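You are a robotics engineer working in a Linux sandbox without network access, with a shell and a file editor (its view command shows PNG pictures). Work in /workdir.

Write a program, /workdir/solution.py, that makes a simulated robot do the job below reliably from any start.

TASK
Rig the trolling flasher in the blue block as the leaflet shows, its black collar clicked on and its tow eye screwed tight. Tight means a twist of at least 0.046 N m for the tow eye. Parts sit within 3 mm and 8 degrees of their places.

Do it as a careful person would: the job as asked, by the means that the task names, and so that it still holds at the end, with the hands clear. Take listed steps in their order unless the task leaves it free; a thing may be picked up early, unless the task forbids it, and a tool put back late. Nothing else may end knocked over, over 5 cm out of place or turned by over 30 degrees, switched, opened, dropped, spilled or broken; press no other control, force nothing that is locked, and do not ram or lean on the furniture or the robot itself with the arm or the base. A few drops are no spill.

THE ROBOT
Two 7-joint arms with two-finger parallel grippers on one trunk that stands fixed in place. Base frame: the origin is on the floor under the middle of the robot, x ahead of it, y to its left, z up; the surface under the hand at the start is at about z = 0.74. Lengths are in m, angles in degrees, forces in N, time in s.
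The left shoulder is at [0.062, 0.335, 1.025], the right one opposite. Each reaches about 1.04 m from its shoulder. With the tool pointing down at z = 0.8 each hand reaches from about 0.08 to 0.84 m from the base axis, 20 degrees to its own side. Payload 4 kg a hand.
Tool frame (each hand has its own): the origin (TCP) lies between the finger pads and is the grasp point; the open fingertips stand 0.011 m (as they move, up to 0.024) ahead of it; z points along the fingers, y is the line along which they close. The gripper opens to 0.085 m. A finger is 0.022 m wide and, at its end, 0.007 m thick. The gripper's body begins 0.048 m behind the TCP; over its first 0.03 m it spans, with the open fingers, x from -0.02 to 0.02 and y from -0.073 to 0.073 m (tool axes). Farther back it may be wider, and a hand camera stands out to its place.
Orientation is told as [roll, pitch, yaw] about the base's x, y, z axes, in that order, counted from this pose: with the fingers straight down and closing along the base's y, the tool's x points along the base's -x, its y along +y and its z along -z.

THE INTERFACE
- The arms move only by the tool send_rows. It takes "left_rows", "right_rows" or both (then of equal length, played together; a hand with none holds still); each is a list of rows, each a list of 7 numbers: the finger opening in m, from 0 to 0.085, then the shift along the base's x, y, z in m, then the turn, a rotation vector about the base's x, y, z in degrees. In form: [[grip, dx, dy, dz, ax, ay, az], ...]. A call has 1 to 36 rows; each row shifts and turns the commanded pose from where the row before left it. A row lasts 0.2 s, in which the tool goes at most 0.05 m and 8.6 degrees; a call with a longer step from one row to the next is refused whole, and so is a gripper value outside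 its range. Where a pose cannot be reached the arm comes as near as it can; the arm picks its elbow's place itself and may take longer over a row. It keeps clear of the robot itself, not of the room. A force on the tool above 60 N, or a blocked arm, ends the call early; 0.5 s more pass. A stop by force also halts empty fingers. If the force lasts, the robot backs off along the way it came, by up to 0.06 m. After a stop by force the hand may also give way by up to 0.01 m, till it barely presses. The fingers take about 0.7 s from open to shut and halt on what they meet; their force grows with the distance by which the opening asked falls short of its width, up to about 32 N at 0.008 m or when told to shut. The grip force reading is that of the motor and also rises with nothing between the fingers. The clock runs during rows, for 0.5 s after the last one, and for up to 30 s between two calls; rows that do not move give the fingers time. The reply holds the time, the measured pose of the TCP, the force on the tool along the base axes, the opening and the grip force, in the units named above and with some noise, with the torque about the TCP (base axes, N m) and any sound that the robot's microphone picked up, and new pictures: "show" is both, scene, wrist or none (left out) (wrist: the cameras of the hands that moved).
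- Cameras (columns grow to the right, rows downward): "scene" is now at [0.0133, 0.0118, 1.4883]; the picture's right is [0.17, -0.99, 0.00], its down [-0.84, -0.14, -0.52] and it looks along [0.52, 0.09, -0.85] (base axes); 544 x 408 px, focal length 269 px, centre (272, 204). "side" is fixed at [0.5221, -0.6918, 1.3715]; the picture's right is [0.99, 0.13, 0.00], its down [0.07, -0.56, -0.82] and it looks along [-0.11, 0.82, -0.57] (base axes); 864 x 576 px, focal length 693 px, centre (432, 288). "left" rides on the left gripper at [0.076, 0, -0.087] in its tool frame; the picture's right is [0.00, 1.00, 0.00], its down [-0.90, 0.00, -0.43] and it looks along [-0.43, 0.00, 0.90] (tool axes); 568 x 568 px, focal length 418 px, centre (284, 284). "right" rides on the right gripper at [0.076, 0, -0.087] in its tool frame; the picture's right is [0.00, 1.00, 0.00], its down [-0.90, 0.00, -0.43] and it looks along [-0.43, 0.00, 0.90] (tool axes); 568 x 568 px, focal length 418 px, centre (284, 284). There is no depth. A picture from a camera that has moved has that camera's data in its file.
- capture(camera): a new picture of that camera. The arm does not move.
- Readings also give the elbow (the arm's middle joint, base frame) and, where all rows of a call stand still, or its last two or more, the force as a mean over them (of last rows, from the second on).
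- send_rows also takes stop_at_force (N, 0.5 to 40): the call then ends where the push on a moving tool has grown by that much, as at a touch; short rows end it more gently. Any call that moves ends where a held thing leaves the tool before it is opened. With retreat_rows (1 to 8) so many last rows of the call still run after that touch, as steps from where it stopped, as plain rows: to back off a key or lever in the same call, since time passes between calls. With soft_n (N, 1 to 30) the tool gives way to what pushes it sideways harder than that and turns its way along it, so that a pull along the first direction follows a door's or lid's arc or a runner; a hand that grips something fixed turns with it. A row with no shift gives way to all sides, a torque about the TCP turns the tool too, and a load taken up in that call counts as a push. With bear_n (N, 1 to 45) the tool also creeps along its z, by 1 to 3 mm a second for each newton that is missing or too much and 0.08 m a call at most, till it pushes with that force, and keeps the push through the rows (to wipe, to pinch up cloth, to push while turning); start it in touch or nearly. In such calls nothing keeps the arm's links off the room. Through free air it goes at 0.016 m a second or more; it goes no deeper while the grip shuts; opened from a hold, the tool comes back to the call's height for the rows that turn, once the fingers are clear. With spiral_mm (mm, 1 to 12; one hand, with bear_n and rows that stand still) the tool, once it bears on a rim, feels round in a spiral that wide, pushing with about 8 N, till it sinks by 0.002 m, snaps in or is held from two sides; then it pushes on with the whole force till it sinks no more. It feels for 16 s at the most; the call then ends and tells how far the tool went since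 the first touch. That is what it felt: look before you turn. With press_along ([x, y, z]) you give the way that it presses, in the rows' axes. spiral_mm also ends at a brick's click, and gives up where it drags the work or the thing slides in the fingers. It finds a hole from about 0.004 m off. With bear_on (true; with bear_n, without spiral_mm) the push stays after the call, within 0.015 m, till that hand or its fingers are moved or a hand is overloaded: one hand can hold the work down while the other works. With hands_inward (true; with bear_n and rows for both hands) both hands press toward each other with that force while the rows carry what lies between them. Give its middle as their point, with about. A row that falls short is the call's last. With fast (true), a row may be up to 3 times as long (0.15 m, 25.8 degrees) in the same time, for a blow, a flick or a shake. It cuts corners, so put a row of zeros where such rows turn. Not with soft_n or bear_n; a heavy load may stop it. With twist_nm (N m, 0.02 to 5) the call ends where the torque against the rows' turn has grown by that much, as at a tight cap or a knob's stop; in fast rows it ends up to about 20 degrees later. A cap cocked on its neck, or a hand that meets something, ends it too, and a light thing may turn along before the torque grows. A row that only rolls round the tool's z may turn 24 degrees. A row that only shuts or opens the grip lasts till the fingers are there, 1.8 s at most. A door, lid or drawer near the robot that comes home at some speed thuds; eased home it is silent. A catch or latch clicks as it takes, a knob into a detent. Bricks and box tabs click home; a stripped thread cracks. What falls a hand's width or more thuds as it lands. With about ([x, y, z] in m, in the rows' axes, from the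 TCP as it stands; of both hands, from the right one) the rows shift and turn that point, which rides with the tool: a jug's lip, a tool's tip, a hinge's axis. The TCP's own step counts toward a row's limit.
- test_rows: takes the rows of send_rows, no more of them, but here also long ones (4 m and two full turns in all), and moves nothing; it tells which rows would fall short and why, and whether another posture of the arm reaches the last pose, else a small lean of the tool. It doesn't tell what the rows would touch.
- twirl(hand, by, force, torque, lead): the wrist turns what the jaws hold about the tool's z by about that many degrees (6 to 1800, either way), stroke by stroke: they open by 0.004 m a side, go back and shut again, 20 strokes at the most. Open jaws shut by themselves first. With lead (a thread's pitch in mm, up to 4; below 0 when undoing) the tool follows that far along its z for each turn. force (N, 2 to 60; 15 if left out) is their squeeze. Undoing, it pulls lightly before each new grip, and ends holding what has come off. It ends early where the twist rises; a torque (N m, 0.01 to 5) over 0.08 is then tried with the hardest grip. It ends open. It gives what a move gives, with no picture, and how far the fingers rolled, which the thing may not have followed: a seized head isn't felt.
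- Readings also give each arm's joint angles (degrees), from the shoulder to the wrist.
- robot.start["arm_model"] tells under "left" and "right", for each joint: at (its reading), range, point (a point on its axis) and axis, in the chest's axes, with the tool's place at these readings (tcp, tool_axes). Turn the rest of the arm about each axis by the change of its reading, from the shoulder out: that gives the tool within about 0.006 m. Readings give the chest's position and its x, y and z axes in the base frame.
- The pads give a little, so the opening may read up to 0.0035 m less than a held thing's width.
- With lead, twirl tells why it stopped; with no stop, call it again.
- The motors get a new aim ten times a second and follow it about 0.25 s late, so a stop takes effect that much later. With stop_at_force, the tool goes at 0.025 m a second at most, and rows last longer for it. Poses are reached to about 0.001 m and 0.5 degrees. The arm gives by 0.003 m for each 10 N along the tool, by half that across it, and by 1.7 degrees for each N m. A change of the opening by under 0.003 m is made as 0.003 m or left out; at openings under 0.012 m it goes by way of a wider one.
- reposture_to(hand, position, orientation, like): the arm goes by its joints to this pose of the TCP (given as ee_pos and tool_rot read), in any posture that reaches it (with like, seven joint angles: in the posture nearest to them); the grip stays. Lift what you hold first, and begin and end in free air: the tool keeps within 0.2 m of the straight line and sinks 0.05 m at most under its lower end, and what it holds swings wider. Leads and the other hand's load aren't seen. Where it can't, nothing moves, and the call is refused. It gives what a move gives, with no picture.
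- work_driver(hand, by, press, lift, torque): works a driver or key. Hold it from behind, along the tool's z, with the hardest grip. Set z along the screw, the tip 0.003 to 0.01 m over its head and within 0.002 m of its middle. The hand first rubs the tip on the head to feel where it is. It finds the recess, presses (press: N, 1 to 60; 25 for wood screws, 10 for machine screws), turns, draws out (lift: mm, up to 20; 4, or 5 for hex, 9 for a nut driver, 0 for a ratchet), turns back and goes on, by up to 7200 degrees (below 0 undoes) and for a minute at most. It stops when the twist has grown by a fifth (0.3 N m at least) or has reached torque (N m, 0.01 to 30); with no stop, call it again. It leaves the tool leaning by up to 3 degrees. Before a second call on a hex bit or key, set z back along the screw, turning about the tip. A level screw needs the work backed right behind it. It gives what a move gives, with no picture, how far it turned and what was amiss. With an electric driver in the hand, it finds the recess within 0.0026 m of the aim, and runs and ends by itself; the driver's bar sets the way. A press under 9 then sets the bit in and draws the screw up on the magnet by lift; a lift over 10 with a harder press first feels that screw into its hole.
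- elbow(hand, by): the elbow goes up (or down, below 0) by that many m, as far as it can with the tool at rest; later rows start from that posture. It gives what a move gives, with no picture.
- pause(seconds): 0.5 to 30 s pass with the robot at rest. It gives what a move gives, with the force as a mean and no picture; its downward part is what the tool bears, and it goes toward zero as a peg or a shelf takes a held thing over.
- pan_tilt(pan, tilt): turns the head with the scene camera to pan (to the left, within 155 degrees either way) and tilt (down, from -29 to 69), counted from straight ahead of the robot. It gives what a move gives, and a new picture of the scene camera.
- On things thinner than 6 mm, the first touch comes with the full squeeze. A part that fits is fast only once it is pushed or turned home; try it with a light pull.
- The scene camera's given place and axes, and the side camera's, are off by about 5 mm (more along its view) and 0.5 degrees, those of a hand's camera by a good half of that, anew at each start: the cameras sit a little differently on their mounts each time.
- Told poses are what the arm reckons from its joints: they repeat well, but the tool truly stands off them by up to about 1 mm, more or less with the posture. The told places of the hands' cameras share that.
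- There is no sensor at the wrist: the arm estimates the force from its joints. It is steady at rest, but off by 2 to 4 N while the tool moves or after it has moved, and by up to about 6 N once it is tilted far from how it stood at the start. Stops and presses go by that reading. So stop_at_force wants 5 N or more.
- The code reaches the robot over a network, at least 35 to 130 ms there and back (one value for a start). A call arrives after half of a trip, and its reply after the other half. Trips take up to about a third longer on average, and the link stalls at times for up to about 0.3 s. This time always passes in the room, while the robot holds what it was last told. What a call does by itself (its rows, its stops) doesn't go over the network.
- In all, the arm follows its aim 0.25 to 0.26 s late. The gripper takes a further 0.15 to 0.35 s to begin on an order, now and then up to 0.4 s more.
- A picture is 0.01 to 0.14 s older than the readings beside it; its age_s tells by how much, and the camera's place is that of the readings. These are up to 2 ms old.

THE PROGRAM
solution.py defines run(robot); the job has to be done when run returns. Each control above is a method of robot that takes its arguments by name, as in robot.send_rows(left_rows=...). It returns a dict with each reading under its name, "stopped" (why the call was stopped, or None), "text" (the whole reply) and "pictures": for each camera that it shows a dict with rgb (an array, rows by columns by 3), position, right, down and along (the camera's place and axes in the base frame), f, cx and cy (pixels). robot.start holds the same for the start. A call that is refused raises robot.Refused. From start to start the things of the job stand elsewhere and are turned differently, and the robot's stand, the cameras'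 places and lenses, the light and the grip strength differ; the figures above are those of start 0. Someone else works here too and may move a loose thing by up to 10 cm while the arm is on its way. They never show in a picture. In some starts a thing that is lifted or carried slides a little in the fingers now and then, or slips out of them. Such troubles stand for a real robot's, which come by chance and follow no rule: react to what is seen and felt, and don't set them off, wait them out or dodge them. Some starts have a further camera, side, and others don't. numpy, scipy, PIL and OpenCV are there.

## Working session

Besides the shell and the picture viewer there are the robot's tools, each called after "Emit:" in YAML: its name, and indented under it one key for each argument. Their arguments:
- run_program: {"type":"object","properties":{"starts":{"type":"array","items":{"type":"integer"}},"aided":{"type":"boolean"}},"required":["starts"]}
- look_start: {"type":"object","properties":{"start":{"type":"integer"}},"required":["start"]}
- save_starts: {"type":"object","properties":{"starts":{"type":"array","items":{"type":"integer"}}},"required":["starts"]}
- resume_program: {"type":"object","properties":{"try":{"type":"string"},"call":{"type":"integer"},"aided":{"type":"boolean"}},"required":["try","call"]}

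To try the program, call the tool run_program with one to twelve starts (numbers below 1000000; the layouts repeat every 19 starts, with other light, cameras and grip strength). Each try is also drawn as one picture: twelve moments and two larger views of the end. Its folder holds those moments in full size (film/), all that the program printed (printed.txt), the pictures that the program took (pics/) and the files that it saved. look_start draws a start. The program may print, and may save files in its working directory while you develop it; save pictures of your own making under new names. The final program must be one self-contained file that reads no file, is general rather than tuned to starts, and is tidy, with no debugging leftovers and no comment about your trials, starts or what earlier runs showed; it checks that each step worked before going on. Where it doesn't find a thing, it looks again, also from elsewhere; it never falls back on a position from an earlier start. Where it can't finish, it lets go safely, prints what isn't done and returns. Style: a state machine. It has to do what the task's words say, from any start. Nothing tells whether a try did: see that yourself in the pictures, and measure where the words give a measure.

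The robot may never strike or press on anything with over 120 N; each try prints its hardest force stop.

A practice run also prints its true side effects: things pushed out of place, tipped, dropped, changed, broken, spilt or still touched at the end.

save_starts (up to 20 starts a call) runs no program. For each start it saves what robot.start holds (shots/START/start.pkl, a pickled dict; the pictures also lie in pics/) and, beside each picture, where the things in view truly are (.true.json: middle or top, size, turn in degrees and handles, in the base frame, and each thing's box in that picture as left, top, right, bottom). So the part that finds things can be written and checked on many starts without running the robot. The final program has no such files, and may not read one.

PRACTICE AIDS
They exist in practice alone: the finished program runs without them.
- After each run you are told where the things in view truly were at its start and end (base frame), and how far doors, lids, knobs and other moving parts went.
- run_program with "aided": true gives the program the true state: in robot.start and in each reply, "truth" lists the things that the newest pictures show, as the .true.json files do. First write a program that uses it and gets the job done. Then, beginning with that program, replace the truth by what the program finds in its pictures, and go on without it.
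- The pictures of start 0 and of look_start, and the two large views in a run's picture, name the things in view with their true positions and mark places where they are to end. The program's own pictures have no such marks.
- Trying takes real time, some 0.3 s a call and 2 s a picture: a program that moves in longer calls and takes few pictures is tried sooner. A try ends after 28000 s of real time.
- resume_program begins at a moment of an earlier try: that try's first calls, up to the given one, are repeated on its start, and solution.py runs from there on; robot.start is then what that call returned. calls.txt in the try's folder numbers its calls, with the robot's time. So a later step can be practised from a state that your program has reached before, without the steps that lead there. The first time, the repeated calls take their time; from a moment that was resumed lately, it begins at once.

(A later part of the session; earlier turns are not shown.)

```bash
cd /workdir && cat src/a_geom.py src/b_arm.py
```

```text
"""Rigs the trolling flasher in the blue block, in the order of its leaflet."""
import contextlib
import copy
import itertools

import cv2
import numpy as np
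from scipy.spatial.transform import Rotation

MM = 0.001
UP = np.array([0.0, 0.0, 1.0])
FINGERS_DOWN = np.diag([-1.0, 1.0, -1.0])
TABLE_Z, BOARD_Z = 0.74, 0.758
QUARTER = np.array([[0.0, 1.0], [-1.0, 0.0]])


class Trouble(Exception):
    """A step did not work out."""


# ---------------------------------------------------------------- geometry

def unit(v):
    v = np.asarray(v, float)
    return v / np.maximum(np.linalg.norm(v, axis=-1, keepdims=True), 1e-12)


def norm(v):
    return np.linalg.norm(v, axis=-1)


def turn(rotvec):
    """Rotation matrix of a rotation vector in radians."""
    x, y, z = rotvec
    angle = np.sqrt(x * x + y * y + z * z) + 1e-15
    k = np.array([[0, -z, y], [z, 0, -x], [-y, x, 0]]) / angle
    return np.eye(3) + np.sin(angle) * k + (1 - np.cos(angle)) * k @ k


def rotvec(R):
    return Rotation.from_matrix(R).as_rotvec()


def spin(degrees):
    return turn(UP * np.radians(degrees))


def heading(degrees):
    return spin(degrees)[:, 0]


def azimuth(v):
    return np.degrees(np.arctan2(v[1], v[0]))


def wrap(degrees, period=360.0):
    return (degrees + period / 2) % period - period / 2


def lean(axis):
    """Angle between an axis and the vertical, in degrees."""
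    return np.degrees(np.arccos(np.clip(axis[2], -1, 1)))


def angle_between(A, B):
    """How far two sets of axes are turned from each other, in degrees."""
    return np.degrees(np.arccos(np.clip((np.sum(A * B) - 1) / 2, -1, 1)))


def swing(a, b):
    """Shortest rotation that takes direction a to direction b."""
    a, b = unit(a), unit(b)
    normal = np.cross(a, b)
    if norm(normal) < 1e-9:
        normal = np.cross(a, [0.6, 0.8, 0.0] if abs(a[2]) > 0.5 else UP) * 1e-9
    return turn(unit(normal) * np.arctan2(norm(normal), a @ b))


def hand(az, tilt):
    """Tool axes with the camera side toward az; tilt swings the fingers that way, camera on top."""
    return spin(az) @ turn([0, -np.radians(tilt), 0]) @ np.diag([1.0, -1.0, -1.0])


def hand_angles(R):
    az = azimuth(R[:, 1]) + 90
    return wrap(az), np.degrees(np.arctan2(R[:, 2] @ heading(az), -R[2, 2]))


def at_height(p, z):
    return np.array([p[0], p[1], z])


class Pose:
    """Place and axes of a frame."""

    def __init__(self, p=(0, 0, 0), R=None):
        self.p = np.array(p, float)
        self.R = np.eye(3) if R is None else np.array(R, float)

    def __call__(self, points):
        return np.asarray(points) @ self.R.T + self.p

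    def __matmul__(self, other):
        return Pose(self(other.p), self.R @ other.R)

    def local(self, points):
        return (np.asarray(points) - self.p) @ self.R

    def inverse(self):
        return Pose(-self.p @ self.R, self.R.T)

    def shifted(self, by):
        return Pose(self.p + by, self.R)

    def nudged(self, x):
        return Pose(self.p + x[:3], turn(x[3:]) @ self.R)

    @property
    def axis(self):
        return self.R[:, 2]

    @property
    def yaw(self):
        return azimuth(self.R[:, 0])


# ---------------------------------------------------------------- pictures

def sample(img, uv):
    shape = uv.shape[:-1]
    flat = uv.reshape(shape[0], -1, 2).astype(np.float32)
    got = cv2.remap(img, flat[..., 0], flat[..., 1], cv2.INTER_LINEAR, borderMode=cv2.BORDER_REPLICATE)
    return got.reshape(*shape, -1)


def segment(a, b, count):
    """Points along a straight edge, and its direction at each."""
    a, b = np.array(a, float), np.array(b, float)
    return a + (np.arange(count)[:, None] + 0.5) / count * (b - a), np.tile(unit(b - a), (count, 1))


def stack(pieces):
    return tuple(np.concatenate(column) for column in zip(*pieces))


def refine(residuals, x, sigma, rounds=2, prior=None):
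    """Gauss-Newton steps on residuals(x), with a prior of spread sigma."""
    x, sigma = np.array(x, float), np.asarray(sigma, float)
    prior = np.zeros(len(x)) if prior is None else prior
    for _ in range(rounds):
        r = residuals(x)
        J = np.array([(residuals(x + step) - r) * 100 for step in np.diag(sigma) / 100]).T
        x -= sigma * np.linalg.solve(J.T @ J + np.eye(len(x)), J.T @ r + (x - prior) / sigma)
    return x


class View:
    """A picture with the pose of its camera (axes: right, down, along)."""

    def __init__(self, picture, camera, tool=None, opening=0.085):
        self.rgb = np.asarray(picture["rgb"])[..., :3]
        self.camera, self.tool, self.opening, self.bench = camera, tool, opening, None
        self.f = picture["f"]
        self.centre = np.array([picture["cx"], picture["cy"]]) - 0.5
        self.size = np.array(self.rgb.shape[1::-1])
        self.img = cv2.GaussianBlur((self.rgb.astype(np.float32) / 255) ** 0.6, (0, 0), 0.7)
        self.covered = finger_mask(self) if tool else np.zeros(self.rgb.shape[:2], np.uint8)

    def in_hand(self):
        """The same picture, with its camera given in the tool frame."""
        view = copy.copy(self)
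        view.camera, view.tool = self.tool.inverse() @ self.camera, Pose()
        return view

    def project(self, points):
        q = self.camera.local(points)
        return q[..., :2] / np.maximum(q[..., 2:], 1e-3) * self.f + self.centre

    def contains(self, uv, margin=3):
        return np.all((uv >= margin) & (uv < self.size - margin), axis=-1)

    def rays(self, uv):
        xy = (np.asarray(uv, float) - self.centre) / self.f
        return np.concatenate([xy, np.ones_like(xy[..., :1])], -1) @ self.camera.R.T

    def hit(self, uv, z):
        """Where pixels lie in the level plane at height z."""
        d = self.rays(uv)
        return self.camera.p + d * (z - self.camera.p[2]) / d[..., 2:]

    def outline(self, points, tangents):
        """Pixels of edge points, and the edges' normals there."""
        uv = self.project(points)
        return uv, unit(self.project(points + 1e-4 * tangents) - uv) @ QUARTER

    def contrast(self, uv, normals, reach, sign=None):
        """Edge strength along the normals, in steps of half a pixel."""
        steps = np.arange(-reach - 1, reach + 1.01, 0.5)
        line = uv[:, None] + steps[None, :, None] * normals[:, None]
        side = 1.5 * (normals @ QUARTER)[:, None]
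        profile = (sample(self.img, line - side) + sample(self.img, line) + sample(self.img, line + side)) / 3
        slope = profile[:, 2:] - profile[:, :-2]
        strength = norm(slope)
        if sign is not None:
            signed = np.maximum(0, slope.sum(2) * sign[:, None] / np.sqrt(3))
            strength = np.where(sign[:, None] == 0, strength, signed)
        return steps[1:-1], strength

    def nearest_edges(self, uv, normals, reach, sign=None):
        """Offset and strength of the best edge near each pixel."""
        steps, g = self.contrast(uv, normals, reach, sign)
        peak = (g[:, 1:-1] >= g[:, :-2]) & (g[:, 1:-1] > g[:, 2:])
        merit = peak * np.sqrt(g[:, 1:-1]) * np.exp(-0.5 * (steps[1:-1] / reach) ** 2)
        k, i = merit.argmax(1) + 1, np.arange(len(uv))
        a, b, c = g[i, k - 1], g[i, k], g[i, k + 1]
        offset = steps[k] + 0.5 * np.clip(0.5 * (a - c) / np.minimum(a - 2 * b + c, -1e-6), -0.5, 0.5)
        return offset, b * (merit.max(1) > 0)


# ---------------------------------------------------------------- the hand

CAMERA_MOUNT = Pose([0.0762, 0, -0.0867], np.array([[0, 1, 0], [-0.9023, 0, -0.4311], [-0.4311, 0, 0.9023]]).T)
PAD_HALF, PAD_LENGTH, OPEN = 11 * MM, 37.5 * MM, 0.085


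def fingertip(opening):
    """How far the fingertips stand ahead of the TCP."""
    return np.sqrt(57.15 ** 2 - (opening / MM / 2 - 5.3) ** 2) * MM - 32.9 * MM


def pad_edges():
    """Edges of the open pads in the tool frame, with the way to their brighter side."""
    face, tip = 42.6, 10.4
    lines = [((11, face + 1.35, -25), (11, face + 1.35, 5), 14, (0, 1, 0)),
             ((11, face + 6.45, -25), (11, face + 6.45, -8), 8, (0, -1, 0)),
             ((11, face + 2, -27.1), (11, face + 5.5, -27.1), 6, (0, 0, 1)),
             ((-11, face, -25), (-11, face, 5), 14, (0, -1, 0)),
             ((-6, face, tip), (5, face, tip), 8, (0, -1, 0)),
             ((10, face + 1.5, 8.1), (10, face + 5, 8.1), 5, (0, 0, 0))]
    pieces = []
    for mirror in ([1, 1, 1], [1, -1, 1]):
        for a, b, count, bright in lines:
            points, tangents = segment(a, b, count)
            pieces.append((points * mirror * MM, tangents * mirror, np.tile(bright, (count, 1)) * mirror))
    return stack(pieces)


def find_mount(picture):
    """The camera's pose on the hand, from where it sees the open pads; and the share of edges that fit."""
    points, tangents, bright = pad_edges()
    sigma = np.repeat([2.5 * MM, 0.004], 3)
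    view = View(picture, CAMERA_MOUNT)

    def pixels(x):
        view.camera = CAMERA_MOUNT.nudged(x)
        return view.project(points)

    target, normals = view.outline(points, tangents)
    sign = np.sign(np.round(((view.project(points + 1e-4 * bright) - target) * normals).sum(1), 6))
    gray = cv2.GaussianBlur(view.img.mean(2), (0, 0), 1.5)
    slope = np.dstack([cv2.Sobel(gray, -1, 1, 0), cv2.Sobel(gray, -1, 0, 1)]) / 8
    shifts = np.mgrid[-42:43:1.5, -42:43:1.5].reshape(2, -1).T
    for side in np.split(np.arange(len(points)), 2):
        g = (sample(slope, target[side, None] + shifts) * normals[side, None]).sum(2) * sign[side, None]
        target[side] += shifts[np.clip(g, -0.02, 0.02).mean(0).argmax()]
    x = refine(lambda x: (pixels(x) - target).ravel() / 10, np.zeros(6), sigma)
    for reach in (6, 4, 3, 2, 2):
        uv = pixels(x)
        offset, strength = view.nearest_edges(uv, normals, reach, sign)
        target = uv + normals * offset[:, None]
        for _ in range(3):
            miss = ((pixels(x) - target) * normals).sum(1)
            weight = np.clip(strength / 0.02, 0, 1) / np.sqrt(1 + (4 * miss / reach) ** 2) / 0.4
            x = refine(lambda x: ((pixels(x) - target) * normals).sum(1) * weight, x, sigma, 1)
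    return CAMERA_MOUNT.nudged(x), np.mean((abs(miss) < 0.7) & (strength > 0.01))


class Chain:
    """Kinematics of one arm, to tell in advance what it can reach and where its elbow will go."""

    def __init__(self, start, name):
        model = start["arm_model"][name]
        chest = Pose(start["chest position"], np.array(start["chest axes"]).T)
        self.zero, self.limits = np.array(model["at"]), np.array(model["range"])
        self.points, self.axes = chest(model["point"]), unit(np.array(model["axis"]) @ chest.R.T)
        self.tool = chest @ Pose(model["tcp"], Rotation.from_matrix(np.array(model["tool_axes"]).T).as_matrix())
        self.shoulder = self.points[1]

    def forward(self, q):
        """The tool's pose, and a point and the axis of each joint."""
        R, t = np.eye(3), np.zeros(3)
        points, axes = np.zeros((7, 3)), np.zeros((7, 3))
        for i, angle in enumerate(np.radians(q - self.zero)):
            points[i], axes[i] = R @ self.points[i] + t, R @ self.axes[i]
            R = R @ turn(self.axes[i] * angle)
            t = points[i] - R @ self.points[i]
        return Pose(t, R) @ self.tool, points, axes

    def wrist(self, pose):
        """The wrist's place for a tool pose, from the shoulder."""
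        return pose.p - 0.31 * pose.axis - self.shoulder

    def solve(self, q, pose, rounds, free=1.0):
        """The joint angles nearest to q that give a pose, or None."""
        for _ in range(rounds):
            tool, points, axes = self.forward(q)
            error = np.r_[pose.p - tool.p, 0.3 * rotvec(pose.R @ tool.R.T)]
            if norm(error) < 4e-4:
                return q
            J = np.vstack([np.cross(axes, tool.p - points).T, 0.3 * axes.T]) * free
            dq = np.degrees(J.T @ np.linalg.solve(J @ J.T + 2e-5 * np.eye(6), error))
            q = q + dq * min(1, 30 / abs(dq).max())
        return None

    def within(self, q):
        """Whether the joints are off their stops, with the wrist bent the usual way and the upper arm not leaning back."""
        return np.all((q > self.limits[:, 0] + 4) & (q < self.limits[:, 1] - 3)) and q[5] > 8 and q[1] > -20

    def postures(self, pose):
        """Joint angles for a pose, those with the elbow highest first."""
        wrist = self.wrist(pose)
        for swivel in (0, 20, -20, 45, -45) if 0.265 < norm(wrist) < 0.728 else ():
            seed = np.array([azimuth(wrist) * self.axes[0, 2] + 0.7 * swivel, 35, swivel, 100, 0, 50, 0])
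            q = self.solve(seed, pose, 25, np.arange(7) != 2)
            if q is not None and wrap(q[5]) < 0:
                q = self.solve(q * [1, 1, 1, 1, 1, -1, 1] + [0, 0, 0, 0, 180, 0, 180], pose, 6)
            if q is not None and self.within(wrap(q)):
                yield wrap(q)

    def follow(self, q, poses):
        """The joint angles along a path of small steps; None if it meets a stop or whips the arm round."""
        track = []
        for pose in poses:
            last, q = q, self.solve(q, pose, 6)
            if q is None or not self.within(q) or (track and abs(q - last).max() > 13):
                return None
            track.append(q)
        return track

    def hops(self, a, b):
        """Stops on the straight way by the joints from a to b, between which the tool neither swings wide nor sags."""
        places = np.array([self.forward(q)[0].p for q in np.linspace(a, b, 9)])
        swings = norm(places - np.linspace(places[0], places[-1], 9)).max()
        if swings < 0.12 and places[[0, -1], 2].min() - places[:, 2].min() < 0.03 and abs(b - a).max() < 165:
            return [b]
        return self.hops(a, (a + b) / 2) + self.hops((a + b) / 2, b)

    def lifted(self, q, height):
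        """A posture like q with the tool at a height at least, drawn toward the shoulder if that is out of reach."""
        pose = self.forward(q)[0]
        pose = pose.shifted(UP * max(0.0, height - pose.p[2]))
        while norm(self.wrist(pose)) > 0.71:
            pose = pose.shifted(-0.01 * unit(self.wrist(pose) * [1, 1, 0]))
        return self.solve(q, pose, 25)


class Arm:
    """One arm with its gripper and camera. Rows are steps of the commanded pose, which is kept as aim."""

    def __init__(self, robot, name):
        self.robot, self.name = robot, name
        self.chain = Chain(robot.start, name)
        self.mount = CAMERA_MOUNT
        self.load, self.held, self.width = None, None, 0.0
        self.read(robot.start)
        self.aim, self.grip = self.pose, min(OPEN, self.opening)
        self.heard = ""

    def read(self, reply):
        self.reply = reply
        angles = Rotation.from_euler("xyz", reply[self.name + "_tool_rot"], degrees=True)
        self.pose = Pose(reply[self.name + "_ee_pos"], angles.as_matrix() @ FINGERS_DOWN)
        self.opening = reply[self.name + "_opening"]
        self.force = np.array(reply[self.name + "_force"])
        self.joints = np.array(reply[self.name + "_joint angles"])

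    def rows(self, poses, step=0.045, turn_step=8.0):
        rows, last = [], self.aim
        for pose in poses:
            change = np.r_[pose.p - last.p, np.degrees(rotvec(pose.R @ last.R.T))]
            count = int(np.ceil(max(norm(change[:3]) / step, norm(change[3:]) / turn_step, 1e-9)))
            rows += [[self.grip, *map(float, change / count)]] * count
            last = pose
        return rows

    def move(self, *poses, step=0.045, turn_step=8.0, rest=0, show=None, **options):
        """Moves through poses and tells whether it got to the last."""
        rows = self.rows(poses, step, turn_step) + [[self.grip, 0, 0, 0, 0, 0, 0]] * rest
        for first in range(0, len(rows), 36):
            batch = rows[first:first + 36]
            if show and first + 36 >= len(rows):
                options["show"] = show
            self.read(self.robot.send_rows(**{self.name + "_rows": batch}, **options))
            self.heard += self.reply["text"]
            for row in batch:
                self.aim = self.aim.nudged(np.r_[row[1:4], np.radians(row[4:])])
            astray = norm(self.pose.p - self.aim.p) > 6 * MM or norm(rotvec(self.pose.R @ self.aim.R.T)) > 0.04
            if self.reply["stopped"] or astray:
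                self.aim = self.pose
                self.check_load()
                return False
            self.check_load()
        return True

    def check_load(self):
        if self.load and self.opening < max(self.width / 2, self.width - 5 * MM):
            lost, self.load = self.load, None
            raise Trouble("the %s slipped from the fingers" % lost.kind.name)

    def settle(self, pose, point=(0, 0, 0), rise=9 * MM):
        """Comes down to a pose again and again, aiming off till a point of the tool stands where it should."""
        offset = np.zeros(3)
        for _ in range(4):
            aim = pose.shifted(offset)
            self.move(aim.shifted([2 * MM, 2 * MM, rise]), *[aim.shifted(UP * rise * k / 6) for k in (3, 2, 1, 0)], rest=1)
            miss = pose(point) - self.pose(point)
            if norm(miss[:2]) < 0.35 * MM:
                break
            offset += 0.8 * np.clip(miss, -2 * MM, 2 * MM)

    def slide(self, by, step=0.045, **options):
        return self.move(self.aim.shifted(by), step=step, **options)

    def set_grip(self, opening, rest=2):
        self.grip = float(np.clip(opening, 0, OPEN))
        self.move(rest=rest)

    def reposture(self, pose, joints):
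        angles = Rotation.from_matrix(pose.R @ FINGERS_DOWN).as_euler("xyz", degrees=True)
        try:
            self.read(self.robot.reposture_to(hand=self.name, position=pose.p.tolist(), orientation=angles.tolist(),
                                              like=joints.tolist()))
        except self.robot.Refused:
            return False
        self.aim = pose if norm(pose.p - self.pose.p) < 4 * MM else self.pose
        self.check_load()
        return True

    def look(self, *poses, **options):
        """A picture of the hand's camera, taken at rest after the given move."""
        self.move(*poses, rest=2, show="wrist", **options)
        pictures = self.reply["pictures"]
        picture = pictures.get(self.name) or self.robot.capture(camera=self.name)["pictures"][self.name]
        return View(picture, self.pose @ self.mount, self.pose, self.opening)
```

```bash
cd /workdir && cat src/c_shapes.py src/d_world.py
```

```text
# ---------------------------------------------------------------- shapes (sizes in mm)

def circle(count):
    angles = (np.arange(count) + 0.5) * 2 * np.pi / count
    return np.c_[np.cos(angles), np.sin(angles), np.zeros(count)]


def ring_edge(radius, z):
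    out = circle(int(np.clip(radius / MM * 3, 16, 48)))
    return out * radius + UP * z, np.cross(UP, out), out


class Round:
    """A turned, convex piece: (radius, height) from its foot up, round a bore with chamfered mouths."""

    def __init__(self, outline, bore=0.0, mouths=(0.7, 0.7), place=None):
        self.r, self.z = np.array(outline, float).T * MM
        self.bore, self.mouths, self.place = bore * MM, np.array(mouths) * MM, place or Pose()
        r, z = np.r_[0, self.r, 0], np.r_[self.z[0], self.z, self.z[-1]]
        self.normals = unit(np.c_[np.diff(z), -np.diff(r)])
        self.anchors = np.c_[r[:-1], z[:-1]]
        self.corners = np.concatenate([circle(20) * r + UP * z for r, z in zip(self.r, self.z)])

    def edges(self, eye):
        pieces = []
        for k, (r, z) in enumerate(zip(self.r, self.z)):
            points, tangents, out = ring_edge(r, z)
            below, above = (n[0] * (out @ eye - r) + n[1] * (eye[2] - z) > 0 for n in self.normals[k:k + 2])
            keep = below | above if self.normals[k] @ self.normals[k + 1] < 0.5 else below != above
            pieces.append((points[keep], tangents[keep]))
        for k, (nr, nz) in enumerate(self.normals[1:-1]):
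            cosine = (self.r[k] - nz * (eye[2] - self.z[k]) / max(nr, 1e-6)) / max(np.hypot(*eye[:2]), 1e-6)
            for angle in np.arctan2(eye[1], eye[0]) + np.array([1, -1]) * np.arccos(cosine) if abs(cosine) < 1 else ():
                out = np.array([np.cos(angle), np.sin(angle), 0])
                a, b = (out * self.r[j] + UP * self.z[j] for j in (k, k + 1))
                pieces.append(segment(a, b, int(np.clip(norm(b - a) / (1.5 * MM), 1, 40))))
        if self.bore:
            pieces += [ring_edge(self.bore, z)[:2] for z in (self.z[0] + self.mouths[0], self.z[-1] - self.mouths[1])]
        return stack(pieces)

    def holds(self, points):
        r, z = np.hypot(points[..., 0], points[..., 1]), points[..., 2]
        mouth = np.maximum(0, np.maximum(self.z[0] + self.mouths[0] - z, z - self.z[-1] + self.mouths[1]))
        inner = self.bore + mouth + 0.1 * MM if self.bore else -1
        return (z > self.z[0]) & (z < self.z[-1]) & (r > inner) & (r < np.interp(z, self.z, self.r) - 0.15 * MM)

    def draw(self, mask, pixels):
        patch = fill(np.zeros_like(mask), cv2.convexHull(pixels(self.corners)))
        if self.bore > 3 * MM:
            ends = [fill(np.zeros_like(mask), pixels(circle(20) * self.bore + UP * z)) for z in self.z[[0, -1]]]
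            patch &= ~(ends[0] & ends[1])
        mask |= patch

    def cloud(self):
        points = []
        for z in np.linspace(self.z[0], self.z[-1], int((self.z[-1] - self.z[0]) / (5 * MM)) + 2):
            outer = np.interp(z, self.z, self.r)
            for r in np.arange(outer, 0, -8 * MM):
                points.append(circle(int(r / MM * 1.3) + 3) * r + UP * z)
        return np.concatenate(points)


class Rod(Round):
    """A stretch of the shaft; only its two sides count as edges."""

    def __init__(self, low, high):
        super().__init__([(1.95, low), (1.95, high)])

    def edges(self, eye):
        side, count = unit(np.cross(UP, eye)) * self.r[0], int(np.clip((self.z[1] - self.z[0]) / (2 * MM), 8, 50))
        return stack([segment(way + UP * self.z[0], way + UP * self.z[1], count) for way in (side, -side)])


class Box:
    def __init__(self, low, high, place=None):
        self.low, self.high, self.place = np.array(low) * MM, np.array(high) * MM, place or Pose()
        self.corners = np.array([np.where([i & 1, i & 2, i & 4], self.high, self.low) for i in range(8)])

    def edges(self, eye):
        pairs = [(self.corners[i], self.corners[i | bit]) for bit in (1, 2, 4) for i in range(8) if not i & bit]
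        return stack([segment(a, b, int(np.clip(norm(b - a) / (2.5 * MM), 2, 16))) for a, b in pairs])

    def holds(self, points):
        return np.all((points > self.low + 0.1 * MM) & (points < self.high - 0.1 * MM), axis=-1)

    def draw(self, mask, pixels):
        fill(mask, cv2.convexHull(pixels(self.corners)))

    def cloud(self):
        axes = [np.linspace(a, b, int((b - a) / (6 * MM)) + 2) for a, b in zip(self.low, self.high)]
        grid = np.stack(np.meshgrid(*axes), -1).reshape(-1, 3)
        return grid[~self.holds(grid)]


class Sheet:
    """A thin flat piece, given by its rim and a round hole."""

    def __init__(self, rim, place=None, bore=0.0):
        self.corners, self.place, self.bore = np.c_[rim, np.zeros(len(rim))] * MM, place or Pose(), bore * MM

    def edges(self, eye):
        pairs = zip(self.corners, np.roll(self.corners, -1, 0))
        rim = [segment(a, b, max(1, round(norm(b - a) / (3 * MM)))) for a, b in pairs]
        return stack(rim + [ring_edge(self.bore, 0)[:2]] * (self.bore > 0))

    def holds(self, points):
        return np.zeros(points.shape[:-1], bool)

    def draw(self, mask, pixels):
        fill(mask, pixels(self.corners))

    def cloud(self):
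        low, high = self.corners.min(0), self.corners.max(0)
        step = max(5 * MM, norm(high - low) / 30)
        grid = np.mgrid[low[0]:high[0]:step, low[1]:high[1]:step, 0:1].reshape(3, -1).T
        rim = (self.corners[:, :2] / MM).astype(np.float32)
        inside = np.array([cv2.pointPolygonTest(rim, tuple(point[:2] / MM), True) > 1 for point in grid])
        return np.concatenate([self.edges(None)[0][::2], grid[inside & (norm(grid) > self.bore)]])


def fill(mask, polygon):
    return cv2.fillPoly(mask, [np.round(np.reshape(polygon, (-1, 2)) * 16).astype(np.int32)], 1, shift=4)


class Shape:
    """A thing made of pieces; its z is its axis, counted from its foot."""

    SIGHT_STEPS = np.array([0.5, 1, 1.7, 2.6, 3.8, 5.5, 8, 11, 15, 19, 24, 30, 38, 48]) * MM

    def __init__(self, *pieces, face=None):
        self.pieces, self.face = pieces, face
        self.corners = np.concatenate([piece.place(piece.corners) for piece in pieces])
        self.cloud = np.concatenate([piece.place(piece.cloud()) for piece in pieces])
        self.height = self.corners[:, 2].max()
        self.middle = UP * self.height / 2
        self.radius = norm(self.corners - self.middle).max()

    def showing(self, R):
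        """What shows of it: of a mirror-bright part that stands, its top face alone."""
        return self.face if self.face and lean(R[:, 2]) < 20 else self

    def edges(self, eye):
        """Edge points that can be seen from eye, and their directions."""
        found = []
        for piece in self.pieces:
            points, tangents = piece.edges(piece.place.local(eye))
            found.append((piece.place(points), tangents @ piece.place.R.T))
        points, tangents = stack(found)
        sight = unit(eye - points)
        line = points[:, None] + self.SIGHT_STEPS[:, None] * sight[:, None]
        hidden = np.any([piece.holds(piece.place.local(line)).any(1) for piece in self.pieces], axis=0)
        keep = ~hidden & (abs((sight * tangents).sum(1)) < 0.995)
        return points[keep], tangents[keep]

    def draw(self, view, pose, mask=None, corner=(0, 0)):
        mask = np.zeros(view.size[::-1], np.uint8) if mask is None else mask
        for piece in self.pieces:
            frame = pose @ piece.place
            piece.draw(mask, lambda points: (view.project(frame(points)) - corner).astype(np.float32))
        return mask

    def raised(self, height):
        """Its pieces, moved up along its axis."""
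        pieces = [copy.copy(piece) for piece in self.pieces]
        for piece in pieces:
            piece.place = piece.place.shifted(UP * height)
        return pieces

    def resting(self, R, xy, floor):
        """The pose with these axes whose middle is over xy and that touches the floor."""
        return Pose(at_height(xy - R @ self.middle, floor - (self.corners @ R[2]).min()), R)


def star_rim():
    arc = np.radians(np.linspace(-40.9, 40.9, 15))
    side = np.c_[91.3 - 61 * np.cos(arc), 61 * np.sin(arc)]
    return np.concatenate([side @ spin(angle)[:2, :2].T for angle in (0, 90, 180, 270)])


def leaf_rim():
    z = np.linspace(0, 80, 17)
    half = np.sqrt(59.4 ** 2 - (z - 40) ** 2) - 43.9
    return np.r_[np.c_[half, z], np.c_[-half, z][-2:0:-1]]


ON_EDGE = turn([np.pi / 2, 0, 0])
BORE = 2.35
BEAD = Shape(Round([(4.4, 0), (5.9, 1.5), (6.5, 3.8), (6.5, 6.2), (5.9, 8.5), (4.4, 10)], BORE))
KEEL = Shape(Round([(7, 0), (9, 2.2), (9, 13.8), (7, 16)], BORE))
BUSH = Shape(Round([(12.5, 0), (13, 0.5), (13, 7.2), (12.2, 8)], BORE, (0.7, 0)),
             Round([(7.2, 8), (7.2, 17), (6.3, 18)], BORE, (0, 0.7)))
COLLAR = Shape(Round([(12.4, 0), (13, 0.6), (13, 6.9), (12.4, 7.5)], 7.5, (0.5, 0.5)))
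CARRIER = Shape(Round([(7.5, 0), (7.5, 33.3), (6.8, 34)], BORE),
                *[Box((7, -3.35, 0), (35.5, 3.35, 21), Pose(R=spin(angle))) for angle in (0, 90, 180, 270)])
TUBE = Shape(Round([(5, 0), (5.5, 0.5), (5.5, 50.3), (5, 50.8)], BORE))
HOOD = Shape(Round([(31, 0), (31, 8.3), (30.3, 9)], BORE, (0.7, 0)), Round([(7.8, 9), (7.8, 18.3), (7.1, 19)], BORE, (0, 0.7)))
CONE = Shape(Round([(9.5, 0), (10, 0.5), (10, 6), (5.5, 15)], BORE), face=Shape(Round([(5.5, 13), (5.5, 15)], BORE)))
EYE = Shape(Round([(6, 0), (6.4, 2.5), (6.4, 9.5), (3.5, 11.8)]),
            Round([(5.7, -1), (6.4, -0.4), (6.4, 0.4), (5.7, 1)], 4.4, (0, 0), Pose([0, 0, 17 * MM], ON_EDGE)))
STAR = Shape(Sheet(star_rim(), Pose(UP * 0.8 * MM), bore=22.3))
LEAF = Shape(Sheet(leaf_rim(), Pose(R=ON_EDGE)))
SHAFT = Shape(Box((-5.7, -2, 0), (5.7, 2, 22)), Round([(5, 22), (5, 25)]), Rod(25, 223))
BLOCK = Shape(Box((-50, -35, 0), (50, 35, 22)))
EASEL = Pose(R=turn([0, np.radians(-68), 0]))
LEAFLET = Shape(Sheet([(0, -210), (60, -210), (60, 210), (0, 210)], EASEL))
BOARD = Shape(Box((-150, -380, -18), (150, 380, 0)))

# What belongs to a thing and stays when it is taken, in that thing's frame.
STANDS = {
    LEAFLET: Shape(*[Sheet([(-3, y), (305, y), (305, y + 115), (-3, y + 115)], EASEL) for y in range(-230, 230, 115)]),
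    BLOCK: Shape(*[Box((near, -24, 0), (near + 12, 24, 8), Pose(R=spin(90 * k))) for k, near in enumerate((50, 35, 50, 35))]),
    SHAFT: Shape(*[Box((top, -half, z - 6), (14, half, z + 6)) for top, half in ((2, 15), (-7, 5)) for z in (94, 164)]),
    STAR: Shape(Round([(14, -20), (14, 0)]), Round([(7, 0), (7, 8)])),
    LEAF: Shape(Box((-16, -22.5, -6), (16, 22.5, 0)), Box((-14, -4, 0), (14, 4, 16)))}


def hand_boxes(opening):
    """The hand as boxes in the tool frame: pads, fingers, links, body, camera and wrist."""
    face, tip = opening / 2 / MM, fingertip(opening) / MM
    sided = [((-11, face, tip - 37.5), (11, face + 6.5, tip)),
             ((-8, face + 6, tip - 22), (8, face + 13, tip - 2)),
             ((-14, face + 1, tip - 50), (14, face + 20, tip - 22)),
             ((-20, min(face, 8), -62), (20, face / 2 + 46, tip - 47))]
    boxes = sided + [((a[0], -b[1], a[2]), (b[0], -a[1], b[2])) for a, b in sided]
    boxes += [((-20, -73, -105), (20, 73, -52)), ((-38, -42, -150), (38, 42, -100)), ((-56, -20, -123), (-34, 20, -84)),
              ((60, -18, -118), (99, 18, -83)), ((30, -48, -172), (84, 48, -135)), ((-46, -46, -260), (46, 46, -150)),
              ((-75, -75, -385), (75, 75, -260))]
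    return np.array(boxes) * MM


def finger_mask(view):
    """The pixels of a hand's picture that its own fingers cover."""
    mask = np.zeros(view.size[::-1], np.uint8)
    for low, high in hand_boxes(view.opening)[:9]:
        fill(mask, cv2.convexHull(view.project(view.tool(Box(low / MM, high / MM).corners)).astype(np.float32)))
    return cv2.dilate(mask, np.ones((5, 5), np.uint8))


# ---------------------------------------------------------------- fitting shapes to pictures

def seen_edges(shape, pose, view):
    points, tangents = shape.edges(pose.local(view.camera.p))
    uv, normals = view.outline(pose(points), tangents @ pose.R.T)
    keep = view.contains(uv, 6)
    if view.bench:
        keep &= (pose(points)[:, 2] > BOARD_Z - 3 * MM) | (view.bench.inset(view.hit(uv, BOARD_Z)) < -0.5 * MM)
    pixel = np.round(uv[keep]).astype(int)
    keep[keep] = view.covered[pixel[:, 1], pixel[:, 0]] == 0
    return points[keep], uv[keep], normals[keep]


def fit(shape, pose, views, shift, tilt, reaches=(6, 4, 3, 2, 2), prior=None, pivot=None):
    """Fits a shape's edges to pictures; shift (m) and tilt (degrees) say how far it may be off the prior.

    Gives the pose and the share of its edges that were found.
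    """
    prior = prior or pose
    pivot = shape.middle if pivot is None else pivot
    sigma = np.r_[np.broadcast_to(shift, 3), np.radians(np.broadcast_to(tilt, 3))]
    base = Pose(prior(pivot), prior.R)
    x = np.r_[pose(pivot) - base.p, rotvec(pose.R @ prior.R.T)]
    share = 0.0

    def placed(x):
        return base.nudged(x) @ Pose(-pivot)

    for reach in reaches:
        marks = []
        for view in views:
            points, uv, normals = seen_edges(shape, placed(x), view)
            if len(points) > 3:
                offset, strength = view.nearest_edges(uv, normals, reach)
                marks.append((view, points, uv + normals * offset[:, None], normals, strength))
        if not marks:
            return pose, 0.0

        def misses(x):
            now = placed(x)
            return np.concatenate([((view.project(now(points)) - target) * normals).sum(1)
                                   for view, points, target, normals, _ in marks])

        strength = np.concatenate([mark[4] for mark in marks])
        for _ in range(2):
            weight = np.clip(strength / 0.04, 0, 1) / np.sqrt(1 + (3 * misses(x) / reach) ** 2) / 1.2
            x = refine(lambda x: misses(x) * weight, x, sigma, 1)
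        share = np.mean(np.clip(strength / 0.025, 0, 1) * np.exp(-0.5 * (misses(x) / 0.9) ** 2))
    return placed(x), share


def best_move(shape, pose, views, moves, pivot=None):
    """Tries a grid spanned by two small moves (shift and turn), and gives the pose with the most contrast at its edges."""
    pivot = shape.middle if pivot is None else pivot

    def moved(u):
        return Pose(pose(pivot), pose.R).nudged(np.asarray(u) @ moves) @ Pose(-pivot)

    seen = []
    for view in views:
        points, uv, normals = seen_edges(shape, pose, view)
        if len(points) > 5:
            flow = np.stack([view.project(moved(u)(points)) - view.project(moved(-u)(points)) for u in np.eye(2)], 1) / 2
            seen.append((view, uv, normals, flow))
    if not seen:
        return pose
    count = int(np.clip(max(norm(flow).max() for *_, flow in seen), 3, 45))
    grid = np.mgrid[-count:count + 1, -count:count + 1].reshape(2, -1).T / count
    grid = grid[norm(grid) <= 1]
    merit = 0
    for view, uv, normals, flow in seen:
        spots = uv[:, None] + grid @ flow
        g = norm(sample(view.img, spots + normals[:, None]) - sample(view.img, spots - normals[:, None]))
        merit = merit + np.sqrt(np.minimum(g, 0.15)).mean(0)
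    return moved(grid[(merit * (1 - 0.08 * norm(grid) ** 2)).argmax()])


def shifts(*ways):
    return np.c_[ways, np.zeros((len(ways), 3))]


LEVEL = np.eye(3)[:2]


# ---------------------------------------------------------------- the kit and the bench

WALLS = np.array([0.42, 0.57])  # how far behind and left of the board's middle the arms may go
THREAD_TILT = 52


class Kind:
    """A sort of part. It is gripped where it is width wide, at height hold; the pads reach dip below that.

    On the shaft it sinks over the part below and takes up rise. Let go with a lean under rock, it falls on its foot;
    knocked over, it leans by lying. Its stand holds it at height perch over the board.
    """

    def __init__(self, name, shape, colour, width=0, hold=0, dip=0, rise=None, sink=0, spins=range(0, 360, 15),
                 tilt=THREAD_TILT, rock=24, lying=90, perch=0):
        self.name, self.shape, self.colour, self.spins, self.tilt = name, shape, colour, spins, tilt
        self.width, self.hold, self.dip, self.sink, self.perch = np.array([width, hold, dip, sink, perch]) * MM
        self.rise = shape.height - self.sink if rise is None else rise * MM
        self.rock, self.lying = rock, lying
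        self.reversible = shape in (BEAD, KEEL, COLLAR, TUBE)


# In the order in which they are looked for: the plainest first.
KINDS = {kind.name: kind for kind in [
    Kind("leaflet", LEAFLET, "paper"),
    Kind("block", BLOCK, "blue"),
    Kind("leaf hood", HOOD, "orange", 15.6, 14.5, 4.6, sink=5.4, rock=42),
    Kind("leaf carrier", CARRIER, "orange", 15, 28, 6, rock=40),
    Kind("red bead", BEAD, "red", 13, 5, 4.3),
    Kind("green bead", BEAD, "green", 13, 5, 4.3),
    Kind("disc star", STAR, "grey", 61, 0.6, 6, rise=1.2, spins=(0, 90, 180, 270), perch=21),
    Kind("shaft", SHAFT, "grey", 4, 46, 11, spins=(0, 180), tilt=58, perch=8.3),
    Kind("star bush", BUSH, "white", 26, 4.5, 3.7, rise=8.2, rock=40, lying=121),
    Kind("collar", COLLAR, "black", 26, 4.2, 3.2, rise=8.4, rock=42),
    Kind("keel weight", KEEL, "grey", 18, 8, 7),
    Kind("core tube", TUBE, "white", 11, 12, 9, rock=6),
    Kind("leaf", LEAF, "grey", 1.2, 70, 8, rise=0, spins=(0,), tilt=-8, perch=6),
    Kind("tow eye", EYE, "brass", 12.8, 7, 4, tilt=0),
    Kind("nose cone", CONE, "grey", 20, 3.6, 2.9, rock=34, lying=116)]}


class Body:
    def __init__(self, shape, pose):
        self.shape, self.pose = shape, pose

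    @property
    def middle(self):
        return self.pose(self.shape.middle)

    @property
    def cloud(self):
        return self.pose(self.shape.cloud)


class Thing(Body):
    def __init__(self, kind, pose):
        super().__init__(kind.shape, pose)
        self.kind, self.slot = kind, None

    @property
    def stands(self):
        return self.shape is SHAFT or lean(self.pose.axis) < 42

    @property
    def way_off(self):
        """The direction in which the fingers come to it and lift it."""
        return self.pose.axis if lean(self.pose.axis) < 42 else UP

    def ends(self):
        """Its pose, and the one with the other end up if that is all the same."""
        reverse = Pose(UP * self.shape.height, np.diag([1.0, -1.0, -1.0]))
        return [self.pose, self.pose @ reverse][:1 + self.kind.reversible]


def box_gaps(boxes, points):
    """Least distance from points to boxes; below zero inside."""
    if not len(points):
        return 1.0
    q = np.maximum(boxes[:, None, 0] - points, points - boxes[:, None, 1])
    return (norm(np.maximum(q, 0)) + np.minimum(q.max(2), 0)).min()


def box_corners(boxes):
    choice = np.array([[i & 1, i & 2, i & 4] for i in range(8)]) > 0
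    return np.where(choice, boxes[:, None, 1], boxes[:, None, 0]).reshape(-1, 3)


class Bench:
    """The board on the table with the fixtures, the loose parts and the rig."""

    def __init__(self, board):
        self.board, self.half = board, BOARD.corners.max(0)[:2]
        self.fixtures, self.loose, self.rig = [], [], []
        self.rim = board(Sheet(np.array([[-1, -1], [1, -1], [1, 1], [-1, 1]]) * self.half / MM).edges(None)[0])

    def inset(self, points):
        """How far inside the board's edge points lie."""
        return (self.half - abs(self.board.local(points)[..., :2])).min(-1)

    def floor(self, points):
        return np.where(self.inset(points) > 0, BOARD_Z, TABLE_Z)

    def rim_near(self, thing):
        """The board's edge, where it rises above a thing's foot."""
        return self.rim if self.floor(thing.middle) < BOARD_Z else self.rim[:0]

    def bodies(self, *but):
        return [body for body in self.fixtures + self.loose + self.rig if body not in but]

    def cloud(self, *but):
        return np.concatenate([body.cloud for body in self.bodies(*but)])

    def room(self, tool, boxes, cloud):
        """The gap between a hand and the nearest point of a cloud, up to 50 mm."""
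        corners = tool(box_corners(boxes))
        near = np.all((cloud > corners.min(0) - 0.05) & (cloud < corners.max(0) + 0.05), axis=1)
        return min(0.05, box_gaps(boxes, tool.local(cloud[near])))

    def headroom(self, tool, boxes):
        """The gap between a hand and the board or table."""
        corners = tool(box_corners(boxes))
        return min((corners[:, 2] - self.floor(corners)).min(), self.room(tool, boxes, self.rim))


def pinch_point(width, dip, tilt, x=None):
    """The point between the pads that the lowest corner of a tilted hand passes by dip; x may set it to one side."""
    sine, cosine = np.sin(np.radians(tilt)), np.cos(np.radians(tilt))
    if x is None:
        x = -max(0.0, PAD_HALF - dip / (abs(sine) + cosine)) * np.clip(tilt / 25, -1, 1)
    back = (dip - PAD_HALF * abs(sine) - x * sine) / cosine
    return np.array([x, 0, fingertip(width) - back])


def upright_tilt(axis):
    """The tilt of the hand that stands up an axis given in the tool frame."""
    return np.degrees(np.arctan2(axis[0], -axis[2]))


def pinching(point, R, pinch):
    """The tool pose with axes R that has its pinch point at point."""
    return Pose(point - R @ pinch, R)


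def blend(a, b, share):
    return Pose(a.p + share * (b.p - a.p), turn(share * rotvec(b.R @ a.R.T)) @ a.R)


def spread(poses, step=0.015):
    """Poses at small steps along a path."""
    dense = []
    for a, b in zip(poses, poses[1:]):
        count = int(max(norm(b.p - a.p), 0.15 * norm(rotvec(b.R @ a.R.T))) / step) + 1
        dense += [blend(a, b, k / count) for k in range(count)]
    return dense + [poses[-1]]
```

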